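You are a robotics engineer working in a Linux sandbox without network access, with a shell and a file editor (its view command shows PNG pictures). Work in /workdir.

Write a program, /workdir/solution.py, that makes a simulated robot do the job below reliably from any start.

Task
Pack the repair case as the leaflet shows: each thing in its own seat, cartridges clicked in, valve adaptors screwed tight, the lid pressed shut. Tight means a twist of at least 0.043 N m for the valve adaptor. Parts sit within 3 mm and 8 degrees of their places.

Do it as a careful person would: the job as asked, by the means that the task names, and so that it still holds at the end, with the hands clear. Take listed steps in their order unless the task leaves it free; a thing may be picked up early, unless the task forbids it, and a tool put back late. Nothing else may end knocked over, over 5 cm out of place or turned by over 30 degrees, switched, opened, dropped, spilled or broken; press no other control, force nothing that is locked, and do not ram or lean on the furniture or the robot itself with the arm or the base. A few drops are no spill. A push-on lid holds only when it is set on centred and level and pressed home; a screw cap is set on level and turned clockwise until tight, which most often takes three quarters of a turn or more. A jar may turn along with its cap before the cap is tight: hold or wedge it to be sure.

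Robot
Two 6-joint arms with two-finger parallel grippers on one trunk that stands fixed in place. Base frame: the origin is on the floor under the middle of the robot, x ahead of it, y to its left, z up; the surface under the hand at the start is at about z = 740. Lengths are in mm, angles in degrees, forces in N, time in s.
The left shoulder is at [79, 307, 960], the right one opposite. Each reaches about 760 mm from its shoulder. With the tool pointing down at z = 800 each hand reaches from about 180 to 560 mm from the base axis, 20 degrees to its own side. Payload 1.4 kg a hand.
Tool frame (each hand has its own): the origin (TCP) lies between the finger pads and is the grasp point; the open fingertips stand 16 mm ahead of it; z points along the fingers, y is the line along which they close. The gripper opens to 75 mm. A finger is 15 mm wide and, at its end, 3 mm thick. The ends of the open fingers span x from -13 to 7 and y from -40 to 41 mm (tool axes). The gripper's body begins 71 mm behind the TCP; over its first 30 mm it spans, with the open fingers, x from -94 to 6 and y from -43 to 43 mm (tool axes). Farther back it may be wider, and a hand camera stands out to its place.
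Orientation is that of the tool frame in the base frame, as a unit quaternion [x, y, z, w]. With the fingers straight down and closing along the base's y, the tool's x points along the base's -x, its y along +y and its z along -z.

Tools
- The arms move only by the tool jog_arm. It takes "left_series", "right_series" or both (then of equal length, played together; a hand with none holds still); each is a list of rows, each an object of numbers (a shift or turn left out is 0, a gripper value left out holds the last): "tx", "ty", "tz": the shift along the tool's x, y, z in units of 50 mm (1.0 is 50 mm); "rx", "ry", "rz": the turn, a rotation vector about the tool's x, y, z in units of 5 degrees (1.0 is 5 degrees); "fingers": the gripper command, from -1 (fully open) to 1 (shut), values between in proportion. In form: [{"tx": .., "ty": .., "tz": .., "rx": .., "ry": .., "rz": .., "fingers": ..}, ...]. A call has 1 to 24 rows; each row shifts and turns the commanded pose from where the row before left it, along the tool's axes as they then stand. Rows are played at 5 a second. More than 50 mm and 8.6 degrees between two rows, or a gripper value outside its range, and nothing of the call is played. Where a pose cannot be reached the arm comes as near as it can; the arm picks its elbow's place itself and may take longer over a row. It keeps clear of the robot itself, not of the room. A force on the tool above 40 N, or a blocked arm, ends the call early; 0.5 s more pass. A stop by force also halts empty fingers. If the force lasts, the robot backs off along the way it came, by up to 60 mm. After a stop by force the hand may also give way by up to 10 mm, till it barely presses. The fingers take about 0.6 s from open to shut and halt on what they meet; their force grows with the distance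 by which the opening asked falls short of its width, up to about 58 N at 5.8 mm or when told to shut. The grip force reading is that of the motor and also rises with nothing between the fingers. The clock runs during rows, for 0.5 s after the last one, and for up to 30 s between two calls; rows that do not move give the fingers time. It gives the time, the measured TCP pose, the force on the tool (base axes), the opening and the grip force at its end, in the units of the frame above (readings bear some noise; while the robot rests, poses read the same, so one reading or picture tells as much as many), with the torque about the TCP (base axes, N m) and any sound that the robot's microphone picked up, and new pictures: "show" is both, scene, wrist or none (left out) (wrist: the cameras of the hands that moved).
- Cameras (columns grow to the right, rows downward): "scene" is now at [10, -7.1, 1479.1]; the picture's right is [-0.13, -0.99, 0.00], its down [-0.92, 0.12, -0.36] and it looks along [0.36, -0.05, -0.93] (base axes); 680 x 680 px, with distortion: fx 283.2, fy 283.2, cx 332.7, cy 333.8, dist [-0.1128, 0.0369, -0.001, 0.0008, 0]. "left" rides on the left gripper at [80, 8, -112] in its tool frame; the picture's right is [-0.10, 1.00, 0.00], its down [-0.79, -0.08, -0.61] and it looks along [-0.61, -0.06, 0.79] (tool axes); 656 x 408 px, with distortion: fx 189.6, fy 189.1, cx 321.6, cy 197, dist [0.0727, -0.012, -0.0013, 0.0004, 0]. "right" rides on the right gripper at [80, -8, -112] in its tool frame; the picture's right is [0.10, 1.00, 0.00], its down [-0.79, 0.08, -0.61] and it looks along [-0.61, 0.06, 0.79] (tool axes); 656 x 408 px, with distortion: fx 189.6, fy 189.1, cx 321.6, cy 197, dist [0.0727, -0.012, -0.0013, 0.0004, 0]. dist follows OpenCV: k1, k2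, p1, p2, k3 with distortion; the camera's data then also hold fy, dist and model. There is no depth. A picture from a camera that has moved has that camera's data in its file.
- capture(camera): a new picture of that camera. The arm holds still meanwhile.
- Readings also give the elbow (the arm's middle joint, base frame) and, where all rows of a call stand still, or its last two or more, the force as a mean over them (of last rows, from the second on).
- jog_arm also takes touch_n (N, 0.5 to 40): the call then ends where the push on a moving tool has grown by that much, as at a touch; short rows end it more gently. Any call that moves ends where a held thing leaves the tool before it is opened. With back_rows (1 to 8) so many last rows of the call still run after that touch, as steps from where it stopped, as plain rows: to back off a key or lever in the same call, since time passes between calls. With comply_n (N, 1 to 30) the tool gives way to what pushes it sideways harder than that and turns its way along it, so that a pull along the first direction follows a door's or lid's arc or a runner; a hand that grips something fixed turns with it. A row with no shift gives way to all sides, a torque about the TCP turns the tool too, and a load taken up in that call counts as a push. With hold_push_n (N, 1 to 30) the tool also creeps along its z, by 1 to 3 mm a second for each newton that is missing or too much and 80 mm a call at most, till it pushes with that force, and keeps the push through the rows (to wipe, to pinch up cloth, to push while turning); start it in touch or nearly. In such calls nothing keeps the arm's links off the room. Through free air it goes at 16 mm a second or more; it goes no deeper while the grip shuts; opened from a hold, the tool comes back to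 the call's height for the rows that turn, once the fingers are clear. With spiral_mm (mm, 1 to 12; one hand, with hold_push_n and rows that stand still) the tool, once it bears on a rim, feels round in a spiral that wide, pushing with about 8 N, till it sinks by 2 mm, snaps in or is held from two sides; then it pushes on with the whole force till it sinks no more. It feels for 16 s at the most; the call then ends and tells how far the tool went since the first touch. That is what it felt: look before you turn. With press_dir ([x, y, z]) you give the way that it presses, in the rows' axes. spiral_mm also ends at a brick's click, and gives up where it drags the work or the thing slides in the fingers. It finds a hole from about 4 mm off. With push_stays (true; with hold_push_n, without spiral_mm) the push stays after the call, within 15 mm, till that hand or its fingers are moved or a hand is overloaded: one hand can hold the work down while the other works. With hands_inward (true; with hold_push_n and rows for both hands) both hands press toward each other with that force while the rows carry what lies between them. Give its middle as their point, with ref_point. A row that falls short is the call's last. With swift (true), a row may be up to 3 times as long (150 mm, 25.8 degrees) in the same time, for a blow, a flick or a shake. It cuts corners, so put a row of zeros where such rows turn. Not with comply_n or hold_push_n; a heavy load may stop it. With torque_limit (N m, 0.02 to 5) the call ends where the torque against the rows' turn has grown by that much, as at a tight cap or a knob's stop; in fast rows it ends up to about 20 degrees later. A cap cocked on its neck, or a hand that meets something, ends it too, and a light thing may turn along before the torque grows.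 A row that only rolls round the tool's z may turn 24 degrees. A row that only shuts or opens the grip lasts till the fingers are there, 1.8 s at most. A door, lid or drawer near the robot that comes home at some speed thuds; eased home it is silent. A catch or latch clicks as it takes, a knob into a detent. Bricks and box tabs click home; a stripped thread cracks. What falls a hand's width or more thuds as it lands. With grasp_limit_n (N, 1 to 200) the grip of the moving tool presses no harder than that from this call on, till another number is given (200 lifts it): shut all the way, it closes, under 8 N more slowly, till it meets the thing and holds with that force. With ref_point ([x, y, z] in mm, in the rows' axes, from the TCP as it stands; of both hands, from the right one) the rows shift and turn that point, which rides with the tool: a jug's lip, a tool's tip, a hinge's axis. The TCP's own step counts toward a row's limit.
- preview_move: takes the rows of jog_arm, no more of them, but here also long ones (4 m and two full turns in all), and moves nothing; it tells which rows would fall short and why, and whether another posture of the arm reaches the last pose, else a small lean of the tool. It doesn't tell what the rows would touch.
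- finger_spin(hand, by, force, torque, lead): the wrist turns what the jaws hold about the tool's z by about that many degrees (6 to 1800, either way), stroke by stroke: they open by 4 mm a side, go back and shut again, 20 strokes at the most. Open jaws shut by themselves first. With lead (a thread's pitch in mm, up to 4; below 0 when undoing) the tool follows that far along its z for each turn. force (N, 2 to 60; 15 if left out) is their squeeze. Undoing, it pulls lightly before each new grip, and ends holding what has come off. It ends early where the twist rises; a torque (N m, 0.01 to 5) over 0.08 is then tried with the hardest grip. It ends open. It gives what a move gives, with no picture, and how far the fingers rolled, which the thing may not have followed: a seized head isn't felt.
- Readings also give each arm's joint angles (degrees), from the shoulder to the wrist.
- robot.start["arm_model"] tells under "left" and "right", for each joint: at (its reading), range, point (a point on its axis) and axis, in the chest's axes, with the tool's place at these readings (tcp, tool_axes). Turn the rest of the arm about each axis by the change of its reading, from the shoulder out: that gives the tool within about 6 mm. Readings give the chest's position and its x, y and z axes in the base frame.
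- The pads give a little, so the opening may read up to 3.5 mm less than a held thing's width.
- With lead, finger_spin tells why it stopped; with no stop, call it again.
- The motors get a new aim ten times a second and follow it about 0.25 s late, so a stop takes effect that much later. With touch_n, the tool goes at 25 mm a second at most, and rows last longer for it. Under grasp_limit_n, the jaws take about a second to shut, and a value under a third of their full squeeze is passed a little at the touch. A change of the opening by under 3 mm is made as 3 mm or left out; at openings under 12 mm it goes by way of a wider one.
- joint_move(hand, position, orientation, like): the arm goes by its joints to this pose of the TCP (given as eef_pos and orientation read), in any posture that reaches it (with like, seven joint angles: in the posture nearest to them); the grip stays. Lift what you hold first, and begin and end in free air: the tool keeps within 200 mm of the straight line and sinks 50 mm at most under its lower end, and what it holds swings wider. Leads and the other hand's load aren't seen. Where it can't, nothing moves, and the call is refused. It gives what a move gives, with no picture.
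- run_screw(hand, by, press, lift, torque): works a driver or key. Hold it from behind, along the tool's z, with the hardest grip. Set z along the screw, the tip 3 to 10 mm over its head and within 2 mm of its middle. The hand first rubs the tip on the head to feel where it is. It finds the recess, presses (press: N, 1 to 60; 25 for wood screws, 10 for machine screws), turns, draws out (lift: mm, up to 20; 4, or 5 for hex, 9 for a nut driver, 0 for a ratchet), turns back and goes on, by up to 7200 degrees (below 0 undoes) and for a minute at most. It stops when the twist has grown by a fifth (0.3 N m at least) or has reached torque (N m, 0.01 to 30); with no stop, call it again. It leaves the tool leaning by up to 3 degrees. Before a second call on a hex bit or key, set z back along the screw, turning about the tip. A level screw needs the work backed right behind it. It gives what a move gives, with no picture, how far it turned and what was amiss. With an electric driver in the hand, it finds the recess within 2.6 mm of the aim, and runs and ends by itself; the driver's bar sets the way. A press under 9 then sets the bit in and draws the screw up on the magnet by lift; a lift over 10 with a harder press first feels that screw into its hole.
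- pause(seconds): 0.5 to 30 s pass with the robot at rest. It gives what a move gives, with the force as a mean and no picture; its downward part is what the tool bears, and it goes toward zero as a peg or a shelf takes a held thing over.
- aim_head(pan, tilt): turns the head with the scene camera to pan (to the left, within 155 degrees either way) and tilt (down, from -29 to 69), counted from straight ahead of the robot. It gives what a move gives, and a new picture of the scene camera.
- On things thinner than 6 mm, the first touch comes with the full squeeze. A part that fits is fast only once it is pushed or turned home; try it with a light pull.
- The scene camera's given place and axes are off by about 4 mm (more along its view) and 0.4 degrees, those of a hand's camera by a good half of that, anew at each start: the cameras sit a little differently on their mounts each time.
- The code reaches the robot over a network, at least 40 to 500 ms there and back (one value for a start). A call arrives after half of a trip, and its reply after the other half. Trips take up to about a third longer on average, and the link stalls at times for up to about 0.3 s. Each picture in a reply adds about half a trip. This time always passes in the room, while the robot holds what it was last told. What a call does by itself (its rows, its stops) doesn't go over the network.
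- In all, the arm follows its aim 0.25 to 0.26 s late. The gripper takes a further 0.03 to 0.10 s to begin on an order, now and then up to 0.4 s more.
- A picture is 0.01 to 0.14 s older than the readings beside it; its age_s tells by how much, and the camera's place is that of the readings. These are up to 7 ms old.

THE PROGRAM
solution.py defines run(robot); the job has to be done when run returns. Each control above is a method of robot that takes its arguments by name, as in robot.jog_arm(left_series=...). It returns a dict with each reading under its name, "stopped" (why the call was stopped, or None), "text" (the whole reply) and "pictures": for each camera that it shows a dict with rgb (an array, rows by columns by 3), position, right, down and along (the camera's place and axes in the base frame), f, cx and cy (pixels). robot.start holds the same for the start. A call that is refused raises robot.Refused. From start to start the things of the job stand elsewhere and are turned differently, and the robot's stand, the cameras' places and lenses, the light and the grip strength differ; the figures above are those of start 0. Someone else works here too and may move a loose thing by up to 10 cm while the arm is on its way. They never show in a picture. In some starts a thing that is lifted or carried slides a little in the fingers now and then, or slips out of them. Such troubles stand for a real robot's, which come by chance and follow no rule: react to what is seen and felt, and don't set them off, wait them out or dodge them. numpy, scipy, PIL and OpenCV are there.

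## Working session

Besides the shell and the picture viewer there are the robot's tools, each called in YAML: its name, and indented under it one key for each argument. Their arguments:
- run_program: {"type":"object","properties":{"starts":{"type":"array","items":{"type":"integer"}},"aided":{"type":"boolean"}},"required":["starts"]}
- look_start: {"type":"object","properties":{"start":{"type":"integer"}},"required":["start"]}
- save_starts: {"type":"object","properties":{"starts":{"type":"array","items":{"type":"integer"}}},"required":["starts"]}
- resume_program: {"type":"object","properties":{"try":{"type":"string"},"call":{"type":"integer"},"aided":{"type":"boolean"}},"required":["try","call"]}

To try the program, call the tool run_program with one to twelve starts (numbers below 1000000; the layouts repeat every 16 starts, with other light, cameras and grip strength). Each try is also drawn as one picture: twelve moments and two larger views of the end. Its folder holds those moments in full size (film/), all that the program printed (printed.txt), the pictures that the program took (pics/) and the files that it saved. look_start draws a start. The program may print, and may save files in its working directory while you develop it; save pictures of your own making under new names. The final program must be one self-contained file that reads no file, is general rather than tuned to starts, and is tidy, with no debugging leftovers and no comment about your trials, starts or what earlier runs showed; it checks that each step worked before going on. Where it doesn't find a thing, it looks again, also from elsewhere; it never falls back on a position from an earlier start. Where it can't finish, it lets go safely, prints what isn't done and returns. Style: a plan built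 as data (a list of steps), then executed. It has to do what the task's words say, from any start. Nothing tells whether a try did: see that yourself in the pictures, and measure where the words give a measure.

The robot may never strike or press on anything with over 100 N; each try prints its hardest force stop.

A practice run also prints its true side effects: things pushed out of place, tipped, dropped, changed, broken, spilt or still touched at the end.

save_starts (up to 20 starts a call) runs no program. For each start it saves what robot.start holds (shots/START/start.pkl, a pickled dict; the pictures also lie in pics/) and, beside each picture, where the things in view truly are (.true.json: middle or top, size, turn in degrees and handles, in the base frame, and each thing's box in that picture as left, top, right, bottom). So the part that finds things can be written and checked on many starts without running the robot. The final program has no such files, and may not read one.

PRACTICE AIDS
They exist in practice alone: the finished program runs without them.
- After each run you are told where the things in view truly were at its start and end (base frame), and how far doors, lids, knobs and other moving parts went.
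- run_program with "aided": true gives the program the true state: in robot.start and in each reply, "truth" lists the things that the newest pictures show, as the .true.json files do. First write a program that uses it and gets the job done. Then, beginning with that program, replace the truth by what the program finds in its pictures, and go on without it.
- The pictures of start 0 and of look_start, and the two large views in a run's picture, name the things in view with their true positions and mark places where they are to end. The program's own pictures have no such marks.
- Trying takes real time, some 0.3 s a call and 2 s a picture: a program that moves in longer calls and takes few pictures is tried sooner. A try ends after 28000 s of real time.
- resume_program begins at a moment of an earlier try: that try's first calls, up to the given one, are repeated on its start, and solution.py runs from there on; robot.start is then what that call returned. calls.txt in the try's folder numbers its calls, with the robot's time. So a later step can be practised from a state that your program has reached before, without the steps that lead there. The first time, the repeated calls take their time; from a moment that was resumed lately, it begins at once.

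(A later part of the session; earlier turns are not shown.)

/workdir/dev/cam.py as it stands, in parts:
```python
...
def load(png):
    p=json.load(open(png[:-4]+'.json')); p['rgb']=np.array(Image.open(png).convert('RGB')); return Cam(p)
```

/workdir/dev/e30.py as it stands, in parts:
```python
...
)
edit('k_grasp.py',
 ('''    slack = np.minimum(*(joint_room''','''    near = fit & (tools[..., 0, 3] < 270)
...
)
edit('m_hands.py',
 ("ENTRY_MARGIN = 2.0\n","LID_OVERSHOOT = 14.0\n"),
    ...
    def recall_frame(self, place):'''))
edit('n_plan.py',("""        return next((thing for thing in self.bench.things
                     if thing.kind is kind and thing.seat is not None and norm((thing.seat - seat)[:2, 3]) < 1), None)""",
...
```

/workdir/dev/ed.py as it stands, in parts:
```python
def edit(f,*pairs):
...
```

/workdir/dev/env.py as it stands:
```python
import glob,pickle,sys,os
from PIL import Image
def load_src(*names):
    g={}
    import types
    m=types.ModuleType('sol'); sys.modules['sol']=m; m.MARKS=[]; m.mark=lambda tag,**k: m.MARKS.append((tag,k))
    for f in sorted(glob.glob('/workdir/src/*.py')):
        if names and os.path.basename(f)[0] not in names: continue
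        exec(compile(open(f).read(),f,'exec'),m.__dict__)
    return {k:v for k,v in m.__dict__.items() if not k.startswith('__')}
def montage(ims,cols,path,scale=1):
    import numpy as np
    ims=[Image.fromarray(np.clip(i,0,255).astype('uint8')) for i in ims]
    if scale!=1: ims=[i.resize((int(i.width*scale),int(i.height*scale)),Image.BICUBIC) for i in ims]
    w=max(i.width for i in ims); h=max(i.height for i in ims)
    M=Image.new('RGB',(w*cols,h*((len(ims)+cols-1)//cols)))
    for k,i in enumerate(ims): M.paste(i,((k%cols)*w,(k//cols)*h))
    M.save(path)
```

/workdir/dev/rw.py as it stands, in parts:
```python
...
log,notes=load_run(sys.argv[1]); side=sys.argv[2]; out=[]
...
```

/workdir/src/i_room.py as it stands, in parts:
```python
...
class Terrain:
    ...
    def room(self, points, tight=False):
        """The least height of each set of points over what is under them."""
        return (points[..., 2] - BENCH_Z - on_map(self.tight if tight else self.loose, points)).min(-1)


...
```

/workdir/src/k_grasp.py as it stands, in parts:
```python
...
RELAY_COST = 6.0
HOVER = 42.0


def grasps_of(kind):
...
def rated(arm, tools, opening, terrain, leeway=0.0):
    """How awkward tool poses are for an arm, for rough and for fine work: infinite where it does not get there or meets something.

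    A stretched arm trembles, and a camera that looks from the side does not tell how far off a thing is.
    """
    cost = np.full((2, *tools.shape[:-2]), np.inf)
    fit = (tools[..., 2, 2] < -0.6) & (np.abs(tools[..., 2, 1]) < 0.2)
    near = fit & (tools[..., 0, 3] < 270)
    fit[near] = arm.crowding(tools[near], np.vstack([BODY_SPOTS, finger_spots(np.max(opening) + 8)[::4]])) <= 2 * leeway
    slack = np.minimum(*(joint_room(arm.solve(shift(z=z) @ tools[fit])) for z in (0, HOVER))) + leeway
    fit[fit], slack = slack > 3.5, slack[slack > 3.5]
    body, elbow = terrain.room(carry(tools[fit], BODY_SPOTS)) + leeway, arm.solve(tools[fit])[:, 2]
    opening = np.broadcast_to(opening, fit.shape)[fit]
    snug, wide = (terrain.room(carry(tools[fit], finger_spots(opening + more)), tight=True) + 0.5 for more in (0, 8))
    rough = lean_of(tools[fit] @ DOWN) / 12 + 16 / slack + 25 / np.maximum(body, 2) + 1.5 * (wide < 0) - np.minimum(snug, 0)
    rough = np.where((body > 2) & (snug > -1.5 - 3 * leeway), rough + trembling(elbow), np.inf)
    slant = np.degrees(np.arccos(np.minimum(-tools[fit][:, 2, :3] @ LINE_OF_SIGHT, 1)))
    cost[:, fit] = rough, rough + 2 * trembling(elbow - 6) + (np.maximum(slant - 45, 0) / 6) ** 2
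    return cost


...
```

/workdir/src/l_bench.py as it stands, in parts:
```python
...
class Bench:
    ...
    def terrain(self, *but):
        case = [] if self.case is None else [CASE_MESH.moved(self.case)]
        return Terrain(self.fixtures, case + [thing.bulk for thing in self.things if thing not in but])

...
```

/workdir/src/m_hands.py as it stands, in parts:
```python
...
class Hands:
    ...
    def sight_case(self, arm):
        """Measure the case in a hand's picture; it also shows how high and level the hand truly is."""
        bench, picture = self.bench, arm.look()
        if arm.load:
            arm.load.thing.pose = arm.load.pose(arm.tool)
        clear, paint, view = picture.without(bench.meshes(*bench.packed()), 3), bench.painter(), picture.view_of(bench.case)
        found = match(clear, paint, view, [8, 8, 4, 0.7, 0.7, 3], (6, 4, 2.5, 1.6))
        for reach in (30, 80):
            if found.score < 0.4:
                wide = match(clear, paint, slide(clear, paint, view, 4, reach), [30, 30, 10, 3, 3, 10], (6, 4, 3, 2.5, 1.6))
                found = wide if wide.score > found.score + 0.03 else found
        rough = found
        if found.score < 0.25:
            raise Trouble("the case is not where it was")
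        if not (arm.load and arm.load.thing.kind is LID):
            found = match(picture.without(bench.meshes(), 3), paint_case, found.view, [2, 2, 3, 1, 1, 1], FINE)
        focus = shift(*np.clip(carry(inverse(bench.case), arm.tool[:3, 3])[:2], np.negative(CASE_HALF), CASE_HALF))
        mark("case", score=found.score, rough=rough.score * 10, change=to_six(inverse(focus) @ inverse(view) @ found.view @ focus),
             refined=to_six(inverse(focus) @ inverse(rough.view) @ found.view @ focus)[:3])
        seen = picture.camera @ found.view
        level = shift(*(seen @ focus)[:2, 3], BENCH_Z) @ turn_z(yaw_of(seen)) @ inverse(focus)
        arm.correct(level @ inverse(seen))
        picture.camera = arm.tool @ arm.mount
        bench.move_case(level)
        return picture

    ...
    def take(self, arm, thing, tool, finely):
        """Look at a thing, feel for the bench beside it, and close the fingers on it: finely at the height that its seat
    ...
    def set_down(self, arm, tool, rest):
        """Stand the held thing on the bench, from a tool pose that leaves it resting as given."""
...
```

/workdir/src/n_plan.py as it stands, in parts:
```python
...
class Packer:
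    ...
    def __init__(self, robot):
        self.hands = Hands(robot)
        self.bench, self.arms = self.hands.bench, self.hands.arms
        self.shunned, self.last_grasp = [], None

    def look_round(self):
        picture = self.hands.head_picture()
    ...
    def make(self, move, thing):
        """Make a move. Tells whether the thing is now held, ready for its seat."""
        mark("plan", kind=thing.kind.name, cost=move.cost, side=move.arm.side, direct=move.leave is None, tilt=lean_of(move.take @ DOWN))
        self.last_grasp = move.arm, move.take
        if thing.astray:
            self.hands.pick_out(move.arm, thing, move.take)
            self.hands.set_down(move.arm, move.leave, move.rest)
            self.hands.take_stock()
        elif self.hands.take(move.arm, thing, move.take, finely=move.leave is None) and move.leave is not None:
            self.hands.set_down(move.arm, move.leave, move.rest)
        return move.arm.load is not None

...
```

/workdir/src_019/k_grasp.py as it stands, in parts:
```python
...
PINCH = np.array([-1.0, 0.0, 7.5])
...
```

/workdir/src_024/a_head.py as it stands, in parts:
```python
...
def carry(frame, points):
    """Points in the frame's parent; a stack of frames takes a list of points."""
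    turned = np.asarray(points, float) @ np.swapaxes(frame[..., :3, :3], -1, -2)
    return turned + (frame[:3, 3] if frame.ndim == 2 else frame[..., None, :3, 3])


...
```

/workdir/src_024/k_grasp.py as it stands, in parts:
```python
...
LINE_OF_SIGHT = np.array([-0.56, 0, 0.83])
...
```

View /workdir/v/ov.png

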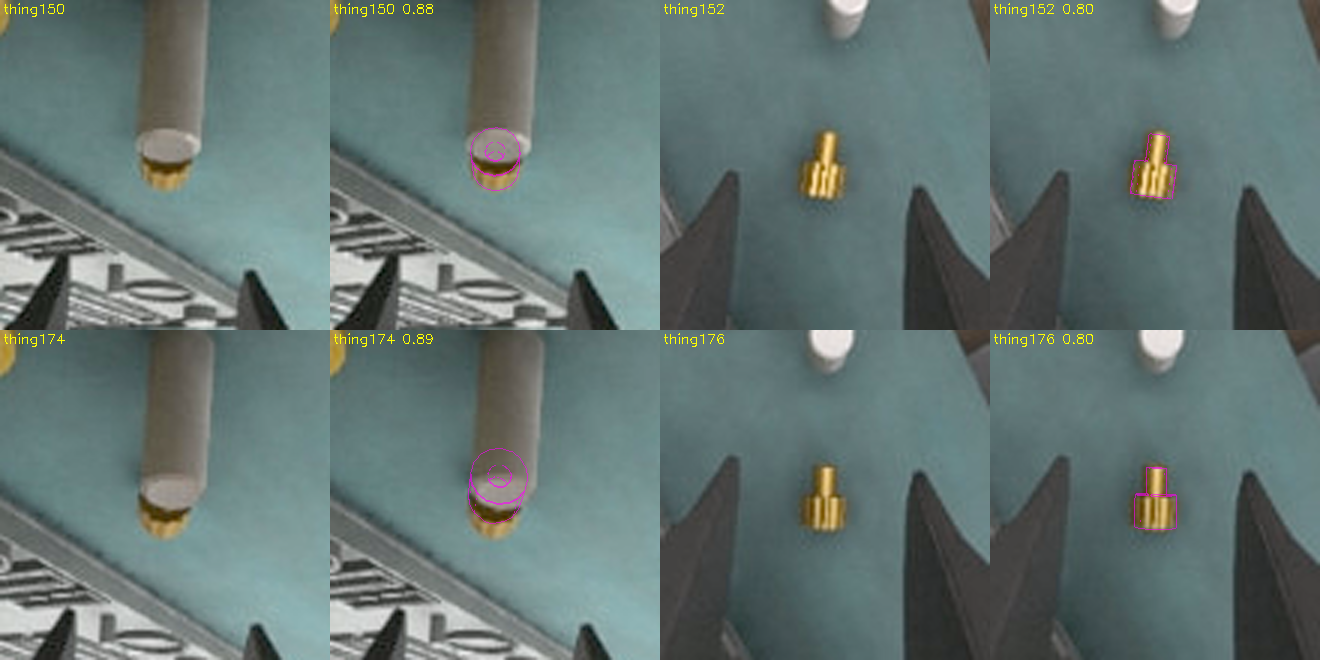

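```bash
cd /workdir/dev && python3 show.py ../runs/026_start9 -q 2>&1 | grep -n "cannot be brought" | cut -c1-100; python3 show.py ../runs/026_start9 2>&1 | tr '|' '\n' | grep -B45 "cannot be brought" | grep -v "^ held\|^ lid" | cut -c1-200; cat y12.py; cat yrun.py
```

```text
9:begin145 kind=trial 4 err=.1 1.0 -.0 .1 -.2 -.3 | case147 0.39 [1.9 .1 -3.3 5.6 5.3 2.3] | lid147 
 over137 gap=11.3 change=.0 1.7 .0 1.6 .0 -.4 lean=.7 
 stood139 gaps=-12.2 20 past=-10.5 -.1 corner=1.0 1.0 
 slid140 gaps=-18.3 18.5 past=.5 .2 off=-5.3 4.4 -.1 
 laid141 gaps=-9.4 13.9 past=1.3 .7 off=-7.1 .5 .1 
 slid142 gaps=-11.5 23 past=.9 1.5 off=-10.2 .9 .1 
 laid143 gaps=-13.1 -7.7 past=.5 3.9 off=.6 .8 .4 
 case144 0.65 [-.0 -2.2 -.1 -.3 .2 .0] 
 sunk144 gaps=-8.4 -4.8 off=1.9 .5 1.8 .3 -.5 .3 
 
begin145 kind=trial 4 err=.1 1.0 -.0 .1 -.2 -.3 
 case147 0.39 [1.9 .1 -3.3 5.6 5.3 2.3] 
 over147 gap=10.6 change=.0 3.0 .0 2.8 3.6 -2.3 lean=9.6 rough 
 case149 0.26 [-2.9 -3.0 -4.0 -2.8 -1.5 -3.4] 
 over149 gap=13.8 change=.0 2.6 .0 -4.7 -3.9 3.4 lean=3.9 rough 
 case151 0.62 [-.2 3.4 7.6 -2.0 -3.9 1.2] 
 over151 gap=-.3 change=.0 .5 .0 -.2 -2.9 -1.7 lean=5.1 rough 
 case153 0.34 [1.2 1.1 -4.3 1.2 3.9 2.2] 
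 over153 gap=5.2 change=.0 2.3 .0 -1.2 1.9 -2.3 lean=5.0 rough 
 case155 0.55 [-1.1 -1.1 4.0 -1.1 -4.1 -2.1] 
 over155 gap=.1 change=.0 .7 .0 2.7 -1.3 1.5 lean=5.3 rough 
 case157 0.36 [1.0 .8 -2.9 1.2 4.0 2.0] 
 over157 gap=3.2 change=.0 2.1 .0 -1.2 2.4 -1.8 lean=5.2 rough 
 case159 0.56 [-1.2 -.8 2.9 -.8 -3.9 -2.0] 
 over159 gap=2.3 change=.0 .9 .0 2.5 -1.3 1.5 lean=4.8 rough 
 case161 0.35 [.9 2.4 -5.2 .7 4.0 2.0] 
 over161 gap=4.4 change=.0 2.4 .0 -3.9 2.1 -1.8 lean=4.8 rough 
 trouble162 why=the lid cannot be brought over its seat 


# ================= dev: lid trials on the empty case
def run(robot):
    packer = Packer(robot); h, bench = packer.hands, packer.bench
    for step in PLAN[:2]: packer.carry_out(step)
    mark('begin', kind='lid')
    arm = packer.fetch(LID, LID.seats[0]); load = arm.load; true = load.measured_grasp
    rng = np.random.default_rng(int(robot.start['left_eef_pos'][0] * 10))
    seat, corner = h.way_in(arm, LID.seats[0])
    for n in range(8):
        err = rng.uniform(-1, 1, 6) * [2.0, 1.5, 0, 0.5, 1.5, 0.45] * (n > 0)
        if n % 2: corner = corner * [1, -1, 1]
        mark('begin', kind=f'trial {n}', err=err)
        load.grasp = load.measured_grasp = from_six(err * [0, 0, 0, 1, 1, 1]) @ true
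        entry = shift(z=LID.rim) @ seat @ shift(*err[:2]) @ pose(-LID.margin * corner - [0, 0, 1]) @ leaning(LID, corner, *LID.lean)
        try:
            h.travel(arm, arm.raised(bench.case @ entry @ load.grasp, 30 if n == 0 else 14))
            if not h.line_up(arm, entry): print('not held'); break
            load.catch = seat
            h.slide_in(arm, seat, corner)
            picture = h.sight_case(arm); load.grasp = load.measured_grasp = true; h.still_held(arm, picture, 1); gaps = h.gaps(arm)
            mark("sunk", gaps=[gaps.min(), gaps.max()], off=to_six(inverse(bench.case @ seat) @ load.pose(arm.tool)))
            if n == 7:
                for force in PRESSES:
                    if load.thing.seat is None: arm.press(PINCH, force); mark('pressed', force=force)
            if load.thing.seat is not None: print('snapped at', n); break
            arm.lift(25, 3)
        except Trouble as t:
            mark('trouble', why=str(t)); arm.lift(25)
    if load.thing.seat is not None: h.let_go(arm)
    packer.let_go_safely(); packer.stand_clear()


# ================= dev: go on after failed steps
import traceback as _tb2
ONLY = None
def run(robot):
    packer = Packer(robot)
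    for step in PLAN:
        if len(robot.log) > 1650: print('BUDGET', step.text); break
        if ONLY and not any(w in step.text for w in ONLY): continue
        try:
            ok = packer.carry_out(step)
            if not ok:
                print('FAILED', step.text); packer.recover(step)
        except Exception:
            print('CRASH', step.text, _tb2.format_exc()[-700:])
            try: packer.recover(step)
            except Exception: print('CRASH2', _tb2.format_exc()[-400:])
        mark('state', things=np.array([[list(KINDS).index(t.kind.name), *t.centre, t.seat is not None] for t in packer.bench.things]).reshape(-1, 5), case=packer.bench.case)
```

```bash
cd /workdir/dev && cat rw.py; python3 rw.py ../runs/026_start9 $(python3 - <<'E'
import pickle
n=pickle.load(open('../runs/026_start9/notes.pkl','rb'))
print([k['side'] for t,i,k in n if t=='held' and i==147][0])
E
) 137 147 151 153; cat ../src/f_case.py; cat ../src/d_cam.py
```

```text
from ov import *
# usage: rw.py run side ids... [zN]  raw pictures
log,notes=load_run(sys.argv[1]); side=sys.argv[2]; out=[]
for i in [int(x) for x in sys.argv[3:] if x.isdigit()]:
    P,r=pic_at(log,i,side); im=(255*(np.clip(P.rgb,0,255)/255)**0.75).astype(np.uint8).copy(); cv2.putText(im,str(i),(3,16),0,0.6,(255,255,0),1); out.append(im)
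montage(out,2,'/workdir/v/ov.png')
# ---------------------------------------------------------------- the case

CASE_HALF = (144.0, 87.0)
FLOOR, WALL_TOP, WALL_THICK = 6.0, 14.4, 2.8
CASE_GREY, BLACK = (130, 130, 130), (42, 42, 42)
LEVER_SEATS = [(-75.9, -1.9), (-75.9, 29.1), (-75.9, 60.0)]
CLIP_XS, CLIP_YS = (24.1, 60.1), (57.3, 19.2)
PAD_SEATS = [(36.1, -49.9), (62.0, -49.9)]
CELL_SEATS = [(117.8, 63.9), (117.8, 37.0)]
STUDS = [(120.6, 7.7), (120.6, -22.9)]
TAPE_SEAT, TIN_SEAT, KEY_SEAT = (-107.8, -50.8), (-51.9, -50.9), (-1.85, -53.8)
HEAD_SEAT, GLUE_SEAT, CHALK_SEAT = (91.9, -20.9), (93.0, -59.9), (123.9, -61.9)


def case_mesh():
    def ring(place, inner, top, thick=2.6):
        return tube(inner, inner + thick, (FLOOR, top), CASE_GREY).moved(shift(*place))

    half_x, half_y = (half - WALL_THICK for half in CASE_HALF)
    wall = fence(half_x, half_y, WALL_THICK, (1.5, WALL_TOP), CASE_GREY)
    inner = (np.abs(wall.quads[..., :2]).max(1) < [half_x + 0.1, half_y + 0.1]).all(1)
    wall.quads[inner, :, 2] = np.maximum(wall.quads[inner, :, 2], FLOOR)
    clip = joined([box((-3.6, 3.6), ys, (FLOOR, top), BLACK)
                   for ys, top in (((-12.15, 12.15), 7.6), ((12.15, 14.05), 21.6), ((-14.05, -12.15), 21.6))])
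    parts = [wall, ring(TAPE_SEAT, 0, 15.6, 10.9), ring(TIN_SEAT, 19.6, 10.5), ring(KEY_SEAT, 0, 19.8, 3.7),
             ring(HEAD_SEAT, 9.7, 13.1), ring(GLUE_SEAT, 10.6, 13.0)]
    parts += [fence(52.7, 8.7, 2.55, (FLOOR, 10.1), CASE_GREY).moved(shift(*seat)) for seat in LEVER_SEATS]
    parts += [fence(6.25, 21.85, 2.55, (FLOOR, 10.5), CASE_GREY).moved(shift(*seat)) for seat in PAD_SEATS]
    parts += [clip.moved(shift(x, y)) for x in CLIP_XS for y in CLIP_YS]
    parts += [ring(seat, 6.75, 15.0) for seat in (*CELL_SEATS, CHALK_SEAT)]
    parts += [ring(seat, 0, 8.5, 5.5) for seat in STUDS]
    parts += [tube(0, 2.35, (8.5, 17.5), (165, 165, 165)).moved(shift(*seat)) for seat in STUDS]
    mesh = joined(parts)
    return mesh.only(mesh.normals[:, 2] > -0.5)


def stamp(heights, mesh, corner, scale=1, base=0.0):
    """Raise a map of heights to the top of a mesh. Rows run along y and columns along x."""
    tops = mesh.quads[..., 2].max(1) - base
    faces = np.flatnonzero(mesh.normals[:, 2] > 0.05)
    layer = np.zeros_like(heights)
    for face in faces[np.argsort(tops[faces])]:
        outline = np.rint((mesh.quads[face, :, :2] - corner) * scale * 16).astype(np.int32)
        cv2.fillConvexPoly(layer, outline, float(tops[face]), cv2.LINE_8, 4)
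    np.maximum(heights, layer, out=heights)


def case_painter(mesh):
    """A function that paints the case on the bench, with its floor darker near the ribs."""
    corner, heights = np.array([-160, -100]), np.zeros((800, 1280), np.float32)
    stamp(heights, mesh, corner, 4, FLOOR)
    shade = np.exp(-0.35 * cv2.GaussianBlur(np.minimum(heights / 4, 1), (0, 0), 12)
                   - 0.55 * cv2.GaussianBlur(np.minimum(heights / 12, 1), (0, 0), 17))
    sight_lines = {}

    def paint(picture, view, margin):
        drawing = draw(picture, mesh.moved(view), margin)
        if drawing is None:
            return None
        lens = picture.matrix.tobytes()
        if lens not in sight_lines:
            sight_lines[lens] = picture.rays(picture.grid()).reshape(picture.rgb.shape).astype(np.float32)
        eye = inverse(view).astype(np.float32)
        rays = sight_lines[lens][drawing.window] @ eye[:3, :3].T
        depth = (FLOOR - eye[2, 3]) / np.minimum(rays[..., 2], -1e-3)
        spots = eye[:2, 3] + rays[..., :2] * depth[..., None]
        inside = (np.abs(spots) < np.subtract(CASE_HALF, 0.5)).all(2)
        floor = sample(shade, (spots - corner) * 4)[..., None] * np.float32(CASE_GREY)
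        ground = np.where(inside[..., None], floor, 0.8 * BENCH_COLOUR)
        drawing.colour = (drawing.colour + (1 - drawing.cover[..., None]) * ground).astype(np.float32)
        visible = inside & ~picture.hidden[drawing.window]
        if visible.any():
            drawing.colour *= np.median(picture.rgb[drawing.window][visible] / drawing.colour[visible], 0)
        drawing.depth = np.where((drawing.depth == 0) & inside, depth, drawing.depth).astype(np.float32)
        drawing.cover = np.maximum(drawing.cover, inside).astype(np.float32)
        return drawing
    return paint


CASE_MESH = case_mesh()
CASE_SHELL = box(*((-half - 2, half + 2) for half in CASE_HALF), (0, WALL_TOP), CASE_GREY, 20)
paint_case = case_painter(CASE_MESH)


# ---------------------------------------------------------------- pictures

BENCH_COLOUR = np.float32([76, 102, 101])


class Picture:
    """A picture with its lens and its camera's pose, with the colour cast taken out by the bench's colour."""

    def __init__(self, data):
        rgb = np.asarray(data["rgb"])[..., :3].astype(np.float32)
        red, green, blue = np.moveaxis(rgb, -1, 0)
        teal = (green > 1.2 * red) & (blue > 1.1 * red) & (blue < 1.25 * green) & (green > 45)
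        self.rgb = rgb * (BENCH_COLOUR / np.median(rgb[teal], 0)) if teal.sum() > 500 else rgb
        self.height, self.width = rgb.shape[:2]
        self.matrix = np.array([[data["f"], 0, data["cx"]], [0, data.get("fy", data["f"]), data["cy"]], [0, 0, 1]], float)
        self.dist = np.array(data.get("dist", np.zeros(5)), float)
        left, _, right = np.linalg.svd(np.array([data["right"], data["down"], data["along"]], float).T)
        self.camera = pose(data["position"], left @ right)
        self.hidden = np.zeros((self.height, self.width), bool)

    def pixels(self, points):
        """Where points in the camera's frame show."""
        depth = np.maximum(points[..., 2], 1e-3)
        x, y = points[..., 0] / depth, points[..., 1] / depth
        r2 = np.minimum(x * x + y * y, 4.5)
        k1, k2, p1, p2, k3 = self.dist
        gain = 1 + r2 * (k1 + r2 * (k2 + r2 * k3))
        cross = np.clip(x * y, -2.25, 2.25)
        u = x * gain + 2 * p1 * cross + p2 * (r2 + 2 * np.minimum(x * x, r2))
        v = y * gain + 2 * p2 * cross + p1 * (r2 + 2 * np.minimum(y * y, r2))
        return np.stack([u, v], -1) * np.diag(self.matrix)[:2] + self.matrix[:2, 2]

    def rays(self, pixels):
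        """The lines of sight of pixels, in the camera's frame, at depth one."""
        flat = np.asarray(pixels, np.float64).reshape(-1, 1, 2)
        plane = cv2.undistortPointsIter(flat, self.matrix, self.dist, None, None, (1, 12, 0)).reshape(-1, 2)
        return np.column_stack([plane, np.ones(len(plane))])

    def grid(self):
        return np.mgrid[:self.height, :self.width][::-1].transpose(1, 2, 0)

    def view_of(self, frame):
        return inverse(self.camera) @ frame

    def at_height(self, pixels, z):
        """The points of the base frame at height z that show at pixels."""
        rays = self.rays(pixels) @ self.camera[:3, :3].T
        return self.camera[:3, 3] + rays * ((z - self.camera[2, 3]) / np.minimum(rays[:, 2:], -1e-3))

    def frames(self, points, margin=0):
        """Which points of the base frame lie within the picture."""
        seen = carry(inverse(self.camera), points)
        u, v = np.moveaxis(self.pixels(seen), -1, 0)
        return (np.minimum(u, self.width - 1 - u) > margin) & (np.minimum(v, self.height - 1 - v) > margin) & (seen[..., 2] > 20)

    def shows(self, points, margin=0):
        """Which points of the base frame are in plain view."""
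        covered = sample(self.hidden.astype(np.float32), self.pixels(carry(inverse(self.camera), points)))
        return self.frames(points, margin) & (covered < 0.5)

    def without(self, meshes, border=2):
        """The same picture with meshes of the base frame blanked out."""
        other = object.__new__(Picture)
        vars(other).update(vars(self), hidden=self.hidden.copy())
        for mesh in meshes:
            drawing = draw(self, mesh.moved(inverse(self.camera)), fine=1)
            if drawing is not None:
                other.hidden[drawing.window] |= grown(drawing.cover, border) > 0
        return other


def disc(radius):
    return cv2.getStructuringElement(cv2.MORPH_ELLIPSE, (2 * radius + 1,) * 2)


def grown(image, radius):
    return cv2.dilate(image, disc(radius))


def sample(image, pixels):
    """The image's values at a list or a grid of pixels."""
    grid = np.asarray(pixels, np.float32)
    values = cv2.remap(image, grid if grid.ndim == 3 else grid[None], None, cv2.INTER_LINEAR, borderMode=cv2.BORDER_REPLICATE)
    return values if grid.ndim == 3 else values[0]


def smoothed(image, weight, sigma):
    """The image blurred, with the pixels of zero weight left out."""
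    total = cv2.GaussianBlur(weight, (0, 0), sigma)[..., None]
    return cv2.GaussianBlur(image * weight[..., None], (0, 0), sigma) / (total + 1e-6)


@dataclass
class Drawing:
    window: tuple
    colour: np.ndarray
    cover: np.ndarray
    depth: np.ndarray
    glare: np.ndarray = False


def draw(picture, mesh, margin=12, fine=3):
    """Paint a mesh that is given in the camera's frame, far faces first."""
    centres = mesh.quads.mean(1)
    corners = picture.pixels(mesh.quads)
    size = np.array([picture.width, picture.height])
    seen = ((centres * mesh.normals).sum(1) < 0) & (mesh.quads[..., 2].min(1) > 10)
    seen &= (corners.max(1) > 0).all(1) & (corners.min(1) < size).all(1) & (np.abs(corners).max((1, 2)) < 3000)
    faces = np.flatnonzero(seen)
    if len(faces) == 0:
        return None
    faces = faces[np.argsort(-norm(centres[faces]))]
    low = np.clip(corners[faces].min((0, 1)) - margin, 0, size).astype(int)
    high = np.clip(corners[faces].max((0, 1)) + margin, 0, size).astype(int)
    width, height = high - low
    order = np.zeros((height * fine, width * fine), np.uint16)
    for rank, quad in enumerate(np.rint(((corners[faces] - low + 0.5) * fine - 0.5) * 16).astype(np.int32), 1):
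        cv2.fillConvexPoly(order, quad, rank, cv2.LINE_8, 4)
    light = 0.62 + 0.38 * np.clip(mesh.normals[faces] @ picture.camera[2, :3], -0.5, 1)
    palette = np.zeros((len(faces) + 1, 4), np.float32)
    palette[1:, :3], palette[1:, 3] = mesh.colours[faces] * light[:, None], 1
    painted = cv2.resize(palette[order], (width, height), interpolation=cv2.INTER_AREA)
    nearest = cv2.dilate(order, np.ones((3 * fine, 3 * fine), np.uint8))[fine // 2::fine, fine // 2::fine]
    depth = np.concatenate([[0], centres[faces, 2]]).astype(np.float32)[nearest]
    return Drawing((slice(low[1], high[1]), slice(low[0], high[0])), painted[..., :3], painted[..., 3], depth)


def painter(mesh, backdrop=None, flat=False):
    """A function that paints the mesh, as bright as the real thing, on a backdrop or on the blurred ground round it."""
    def paint(picture, view, margin):
        drawing = draw(picture, mesh.moved(view), margin)
        if drawing is None:
            return None
        real, visible = picture.rgb[drawing.window], ~picture.hidden[drawing.window]
        around = ((grown(drawing.cover, 2) == 0) & visible).astype(np.float32)
        ground = smoothed(real, around + 1e-3, 4)
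        if backdrop is not None:
            ground *= backdrop[drawing.window] / (smoothed(backdrop[drawing.window], around + 1e-3, 4) + 1)
        solid = (drawing.cover > 0.9) & visible
        if solid.any() and flat:
            drawing.colour = drawing.cover[..., None] * np.median(real[solid], 0)
        elif solid.any():
            drawing.colour *= np.clip(np.median(real[solid].sum(1) / drawing.colour[solid].sum(1)), 0.45, 1.5)
        drawing.colour = drawing.colour + (1 - drawing.cover[..., None]) * ground
        drawing.glare = solid & (real.min(2) > np.maximum(1.5 * drawing.colour.min(2) + 25, 1.15 * ground.min(2)))
        return drawing
    return paint
```

View /workdir/v/ov.png

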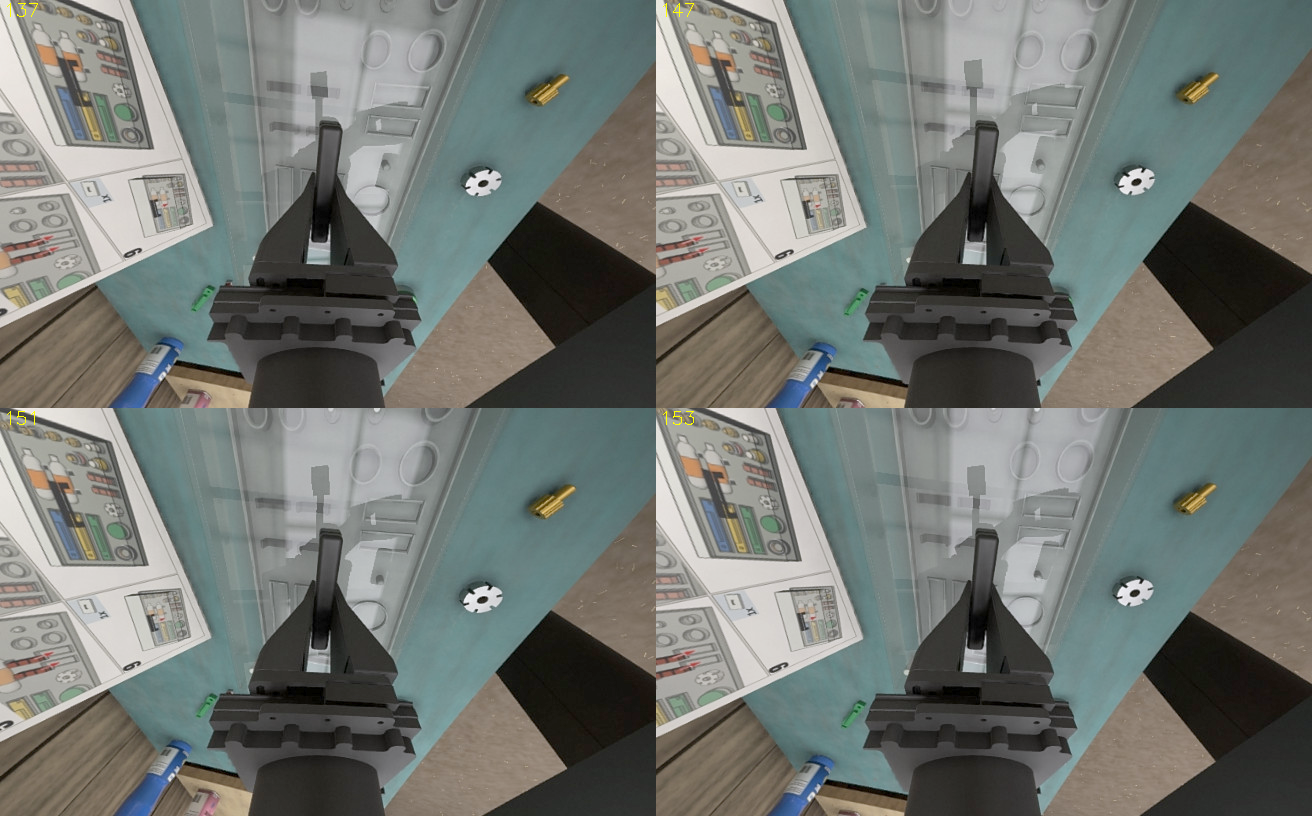

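```bash
cd /workdir/dev && python3 - <<'E'
from ed import edit
edit('m_hands.py',
 ("[30, 30, 10, 3, 3, 10], (6, 4, 3, 2.5, 1.6))\n                found = wide if wide.score > found.score + 0.03 else found",
  "[30, 30, 10, 1.2, 1.2, 10], (6, 4, 3, 2.5, 1.6))\n                found = wide if wide.score > found.score + 0.1 else found"))
edit('k_grasp.py',
 ("HOVER = 42.0\n", "HOVER = 42.0\nSIGHT_SPOTS = PINCH - np.outer(np.arange(22, 120, 5), LINE_OF_SIGHT)\n"),
 ("    rough = np.where((body > 2)", "    rough += 5 * (terrain.room(carry(tools[fit], SIGHT_SPOTS), tight=True) < 0)\n    rough = np.where((body > 2)"),
 ("A stretched arm trembles, and a camera that looks from the side does not tell how far off a thing is.",
  "A stretched arm trembles, and a camera that looks from the side does not tell how far off a thing is; nor may its view be blocked."))
edit('n_plan.py',
 ("        self.shunned, self.last_grasp = [], None\n\n    def look_round", "        self.shunned, self.last_grasp, self.misjudged = [], None, []\n\n    def look_round"),
 ("""        elif self.hands.take(move.arm, thing, move.take, finely=move.leave is None) and move.leave is not None:
            self.hands.set_down(move.arm, move.leave, move.rest)
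""", """        elif not self.hands.take(move.arm, thing, move.take, finely=move.leave is None):
            self.shunned += [self.last_grasp] * (thing in self.misjudged)
            self.misjudged.append(thing)
        elif move.leave is not None:
            self.hands.set_down(move.arm, move.leave, move.rest)
"""),
 ("        self.shunned, self.last_grasp = [], None\n        mark", "        self.shunned, self.last_grasp, self.misjudged = [], None, []\n        mark"))
E
cd /workdir && ./build.sh dev/yrun.py && cd dev && timeout 500 python3 dry.py 1 2 3 4 2>&1 | cut -c1-400 | tail -20
```

```text
2605 solution.py
attr? self ground 909
attr? self level 979
attr? self ground 908
attr? self level 933
1 16s n=29 hea:l0> pad:l0> DRAGr0[-69.  22.   0.] PULLgre[761. 143.]l64/52[-80. 102.] gre:l45> gre:r0 yel:l0> yel:r8 blu:l8> blu:l0> blu:r8 car:r0 car:r0 key:l45> key:r8 tin:l0> tin:r8 tap:r15 pad:r0 pad:r45> pad:r0 ada:r30> ada:r0~15 ada:r30> ada:r0~15 cel:l0 cel:l0 hea:r0 cha:l0/62 pot:l8/62 lid:r0
2 26s n=30 tap:l0> hea:l0> DRAGl0[-16.  97. -12.] gre:l30> gre:l0 PULLyel[792. 212.]l64/49[-130.   -7.] yel:l45> yel:l0 blu:l0/59 car:r0> car:r15 car:r38> car:r8 key:l23 tin:l0 tap:l0 pad:l0 pad:l0 ada:r45> ada:r0~15 ada:r0> ada:r30> ada:r0~15 cel:l0> cel:r0 PULLcel[819. 334.]l76/34[-130.    0.] cel:l38> cel:r0 hea:l0 cha:l0 pot:l45> pot:r0 lid:r15
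3 16s n=27 cel:l0> car:l0> tap:l0> pad:l8> DRAGr0[-84.  64.  12.] gre:l0> gre:l0/61 yel:l38> yel:r0 blu:l8> blu:l0 car:l0 car:r0/62 key:l0 tin:l8 tap:l0/57 pad:l0 pad:l0 ada:r30> ada:l0~15 ada:r23> ada:l0~15 cel:l0 cel:l0 hea:l0 cha:l8 pot:l0 lid:r0
4 45s n=35 cel:l0> cha:l0> hea:l0> blu:l0> tin:l0> key:l0> pad:l8> yel:l8> pad:l30> DRAGr0[-149.  195.    0.] gre:l8 yel:l0 blu:l0 car:r0> car:l23 car:r0> car:l23 key:l0 tin:l0/58 tap:l38> tap:l15/58 pad:l8 pad:l0/61 ada:r0> ada:l45> ada:l0~15 ada:r15> ada:l45> ada:l0~15 cel:l0 cel:l0 hea:l0 cha:l0 PULLpot[794. 317.]l72/52[-130.    0.] pot:l38> pot:l0 PULLlid[ 651. -413.]r40/54[-130.    0.] lid:r4
```

run_program:
  starts: [17,18,19,20]
  aided: true

```text
start 17: the program ran to its end; ended at 3341 s after 1286 calls; force stops 0; side effects: none; picture: runs/027_start17/film.png
truly, at the start (base frame, mm): repair case middle [485.0, -157.0, 751.0], turned 97.0 degrees; tyre lever middle [516.0, 113.0, 746.0], turned 6.0 degrees; tyre lever middle [448.0, 282.0, 746.0], turned -87.0 degrees; tyre lever middle [776.0, 146.0, 746.0], turned 39.0 degrees; rim tape middle [391.0, 139.0, 748.0], turned 40.0 degrees; patch tin middle [375.0, 245.0, 749.0], turned 156.0 degrees; round spoke key middle [684.0, 113.0, 746.0], turned 84.0 degrees; brake pad middle [663.0, -40.0, 747.0], turned -83.0 degrees; brake pad middle [451.0, 57.0, 747.0], turned -163.0 degrees; glue pot middle [320.0, 168.0, 755.0], turned 129.0 degrees; marking chalk middle [323.0, 342.0, 755.0], turned -164.0 degrees; inflator head middle [349.0, -108.0, 755.0], turned -49.0 degrees; lamp cell middle [388.0, 79.0, 755.0], turned -69.0 degrees; lamp cell middle [568.0, 195.0, 755.0], turned 170.0 degrees; gas cartridge middle [391.0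, -406.0, 751.0], turned -74.0 degrees; gas cartridge middle [375.0, -574.0, 751.0], turned 145.0 degrees
truly, at the end (base frame, mm): repair case middle [428.0, -143.0, 751.0], turned 97.0 degrees; tyre lever middle [378.0, -227.0, 752.0], turned 97.0 degrees; tyre lever middle [409.0, -223.0, 752.0], turned 97.0 degrees; tyre lever middle [439.0, -218.0, 752.0], turned 98.0 degrees; rim tape middle [492.0, -244.0, 754.0], turned -148.0 degrees; patch tin middle [485.0, -189.0, 755.0], turned -46.0 degrees; round spoke key middle [482.0, -139.0, 752.0], turned 76.0 degrees; brake pad middle [469.0, -75.0, 753.0], turned -83.0 degrees; brake pad middle [483.0, -117.0, 756.0], turned -89.0 degrees; glue pot middle [475.0, -43.0, 761.0], turned -88.0 degrees; marking chalk middle [474.0, -12.0, 761.0], turned -38.0 degrees; inflator head middle [437.0, -49.0, 761.0], turned -176.0 degrees; lamp cell middle [350.0, -34.0, 761.0], turned 115.0 degrees; lamp cell middle [376.0, -30.0, 761.0], turned -34.0 degrees; gas cartridge middle [366.0, -108.0, 759.0], turned 98.0 degrees; gas cartridge middle [404.0, -104.0, 759.0], turned 97.0 degrees
lay in green lever: the spoke key is not where it was
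lay in green lever: the spoke key is not where it was
lay in green lever: the green lever is not where it was
lay in green lever: the green lever is not where it was
real 3293 cpu 309

start 18: the program ran to its end; ended at 2961 s after 1226 calls; force stops 0; side effects: none; picture: runs/027_start18/film.png
truly, at the start (base frame, mm): repair case middle [435.0, -79.0, 751.0], turned -85.0 degrees; tyre lever middle [437.0, 450.0, 746.0], turned -23.0 degrees; tyre lever middle [784.0, 196.0, 746.0], turned -132.0 degrees; tyre lever middle [617.0, 122.0, 746.0], turned -41.0 degrees; rim tape middle [453.0, 158.0, 748.0], turned 125.0 degrees; patch tin middle [527.0, 216.0, 749.0], turned 26.0 degrees; round spoke key middle [595.0, 395.0, 746.0], turned -148.0 degrees; brake pad middle [372.0, 344.0, 747.0], turned 89.0 degrees; brake pad middle [368.0, 254.0, 747.0], turned 7.0 degrees; glue pot middle [709.0, 264.0, 755.0], turned -32.0 degrees; marking chalk middle [321.0, 250.0, 755.0], turned -70.0 degrees; inflator head middle [542.0, 109.0, 755.0], turned -119.0 degrees; lamp cell middle [432.0, 389.0, 755.0], turned -122.0 degrees; gas cartridge middle [635.0, -174.0, 751.0], turned -32.0 degrees; gas cartridge middle [397.0, -380.0, 751.0], turned 32.0 degrees; valve adaptor middle [385.0, -305.0, 747.0], turned -136.0 degrees
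truly, at the end (base frame, mm): repair case middle [419.0, 21.0, 751.0], turned -97.0 degrees; tyre lever middle [488.0, 88.0, 752.0], turned -97.0 degrees; tyre lever middle [457.0, 92.0, 752.0], turned -97.0 degrees; tyre lever middle [426.0, 96.0, 752.0], turned -97.0 degrees; rim tape middle [382.0, 134.0, 754.0], turned 11.0 degrees; patch tin middle [374.0, 79.0, 755.0], turned 168.0 degrees; round spoke key middle [365.0, 29.0, 752.0], turned -170.0 degrees; brake pad middle [361.0, -35.0, 753.0], turned 82.0 degrees; brake pad middle [364.0, -9.0, 753.0], turned 83.0 degrees; glue pot middle [348.0, -64.0, 761.0], turned -93.0 degrees; marking chalk middle [342.0, -94.0, 761.0], turned 147.0 degrees; inflator head middle [386.0, -67.0, 761.0], turned 72.0 degrees; lamp cell middle [467.0, -105.0, 761.0], turned -38.0 degrees; lamp cell middle [440.0, -101.0, 761.0], turned 124.0 degrees; gas cartridge middle [433.0, -24.0, 759.0], turned -97.0 degrees; gas cartridge middle [471.0, -29.0, 760.0], turned -97.0 degrees
real 2943 cpu 242

start 19: the program ran to its end; ended at 4627 s after 1689 calls; force stops 1, the hardest at 40 N; side effects: none; picture: runs/027_start19/film.png
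truly, at the start (base frame, mm): repair case middle [434.0, -34.0, 751.0], turned 82.0 degrees; tyre lever middle [241.0, 217.0, 746.0], turned -5.0 degrees; tyre lever middle [636.0, 213.0, 746.0], turned 126.0 degrees; tyre lever middle [581.0, 370.0, 746.0], turned -103.0 degrees; rim tape middle [363.0, 204.0, 748.0], turned -76.0 degrees; patch tin middle [207.0, 135.0, 749.0], turned 160.0 degrees; round spoke key middle [504.0, 259.0, 746.0], turned 92.0 degrees; brake pad middle [243.0, 65.0, 747.0], turned 120.0 degrees; brake pad middle [418.0, 284.0, 747.0], turned 162.0 degrees; glue pot middle [369.0, 277.0, 755.0], turned 38.0 degrees; marking chalk middle [235.0, -152.0, 755.0], turned -101.0 degrees; inflator head middle [509.0, 183.0, 755.0], turned -95.0 degrees; lamp cell middle [261.0, 291.0, 755.0], turned -142.0 degrees; lamp cell middle [443.0, 203.0, 755.0], turned -159.0 degrees; gas cartridge middle [240.0, -44.0, 751.0], turned 96.0 degrees; gas cartridge middle [297.0, -250.0, 751.0], turned -6.0 degrees
truly, at the end (base frame, mm): repair case middle [356.0, 13.0, 751.0], turned 92.0 degrees; tyre lever middle [298.0, -64.0, 752.0], turned 92.0 degrees; tyre lever middle [329.0, -63.0, 752.0], turned 91.0 degrees; tyre lever middle [360.0, -62.0, 752.0], turned 91.0 degrees; rim tape middle [410.0, -93.0, 754.0], turned -165.0 degrees; patch tin middle [207.0, 135.0, 749.0], turned 160.0 degrees; round spoke key middle [410.0, 13.0, 752.0], turned 64.0 degrees; brake pad middle [404.0, 50.0, 753.0], turned 92.0 degrees; brake pad middle [404.0, 77.0, 753.0], turned 92.0 degrees; glue pot middle [369.0, 277.0, 755.0], turned 38.0 degrees; marking chalk middle [235.0, -152.0, 755.0], turned -101.0 degrees; inflator head middle [374.0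, 106.0, 761.0], turned 103.0 degrees; lamp cell middle [316.0, 130.0, 761.0], turned -80.0 degrees; lamp cell middle [288.0, 130.0, 761.0], turned -173.0 degrees; gas cartridge middle [297.0, 54.0, 759.0], turned 89.0 degrees; gas cartridge middle [335.0, 55.0, 759.0], turned 90.0 degrees
lay in green lever: the green lever is not where it was
lay in patch tin: the patch tin does not show
lay in patch tin: the patch tin does not show
lay in patch tin: the patch tin does not show
lay in patch tin: the patch tin does not show
lay in patch tin: the patch tin does not show
lay in patch tin: the patch tin does not show
FAILED lay in patch tin
screw on valve adaptor 1: the fingers missed the valve adaptor on its stud
screw on valve adaptor 1: the fingers missed the valve adaptor on its stud
screw on valve adaptor 1: the fingers missed the valve adaptor on its stud
screw on valve adaptor 1: the fingers missed the valve adaptor on its stud
screw on valve adaptor 1: the fingers missed the valve adaptor on its stud
screw on valve adaptor 1: the fingers missed the valve adaptor on its stud
FAILED screw on valve adaptor 1
screw on valve adaptor 2: the fingers missed the valve adaptor on its stud
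screw on valve adaptor 2: the fingers missed the valve adaptor on its stud
screw on valve adaptor 2: the fingers missed the valve adaptor on its stud
screw on valve adaptor 2: the fingers missed the valve adaptor on its stud
screw on valve adaptor 2: the fingers missed the valve adaptor on its stud
screw on valve adaptor 2: the fingers missed the valve adaptor on its stud
FAILED screw on valve adaptor 2
BUDGET stand in chalk
real 3981 cpu 416

start 20: the program ran to its end; ended at 3311 s after 1369 calls; force stops 0; side effects: none; picture: runs/027_start20/film.png
truly, at the start (base frame, mm): repair case middle [612.0, -37.0, 751.0], turned 96.0 degrees; tyre lever middle [421.0, 313.0, 746.0], turned 77.0 degrees; tyre lever middle [582.0, 312.0, 746.0], turned -77.0 degrees; tyre lever middle [538.0, 456.0, 746.0], turned -164.0 degrees; rim tape middle [657.0, 384.0, 748.0], turned -151.0 degrees; patch tin middle [441.0, 134.0, 749.0], turned 90.0 degrees; round spoke key middle [472.0, -5.0, 746.0], turned -22.0 degrees; brake pad middle [591.0, 151.0, 747.0], turned 106.0 degrees; brake pad middle [515.0, 186.0, 747.0], turned -70.0 degrees; marking chalk middle [508.0, 240.0, 755.0], turned -90.0 degrees; inflator head middle [432.0, 66.0, 755.0], turned -20.0 degrees; lamp cell middle [414.0, 203.0, 755.0], turned 145.0 degrees; lamp cell middle [512.0, 368.0, 755.0], turned -161.0 degrees; gas cartridge middle [407.0, -222.0, 751.0], turned 160.0 degrees; gas cartridge middle [405.0, -314.0, 751.0], turned -121.0 degrees; valve adaptor middle [526.0, -385.0, 747.0], turned 29.0 degrees
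truly, at the end (base frame, mm): repair case middle [479.0, 190.0, 751.0], turned 81.0 degrees; tyre lever middle [407.0, 124.0, 752.0], turned 81.0 degrees; tyre lever middle [438.0, 119.0, 752.0], turned 81.0 degrees; tyre lever middle [469.0, 114.0, 752.0], turned 81.0 degrees; rim tape middle [512.0, 75.0, 754.0], turned 170.0 degrees; patch tin middle [521.0, 131.0, 755.0], turned 79.0 degrees; round spoke key middle [532.0, 180.0, 752.0], turned -134.0 degrees; brake pad middle [537.0, 243.0, 753.0], turned 81.0 degrees; brake pad middle [533.0, 218.0, 753.0], turned -99.0 degrees; glue pot middle [552.0, 273.0, 761.0], turned -93.0 degrees; marking chalk middle [559.0, 303.0, 761.0], turned -55.0 degrees; inflator head middle [513.0, 278.0, 761.0], turned -163.0 degrees; lamp cell middle [433.0, 317.0, 761.0], turned -44.0 degrees; lamp cell middle [460.0, 313.0, 761.0], turned -124.0 degrees; gas cartridge middle [428.0, 240.0, 759.0], turned 82.0 degrees; gas cartridge middle [466.0, 235.0, 759.0], turned 81.0 degrees
click in cartridge 2: the cartridge does not go into its seat
real 3294 cpu 220
```

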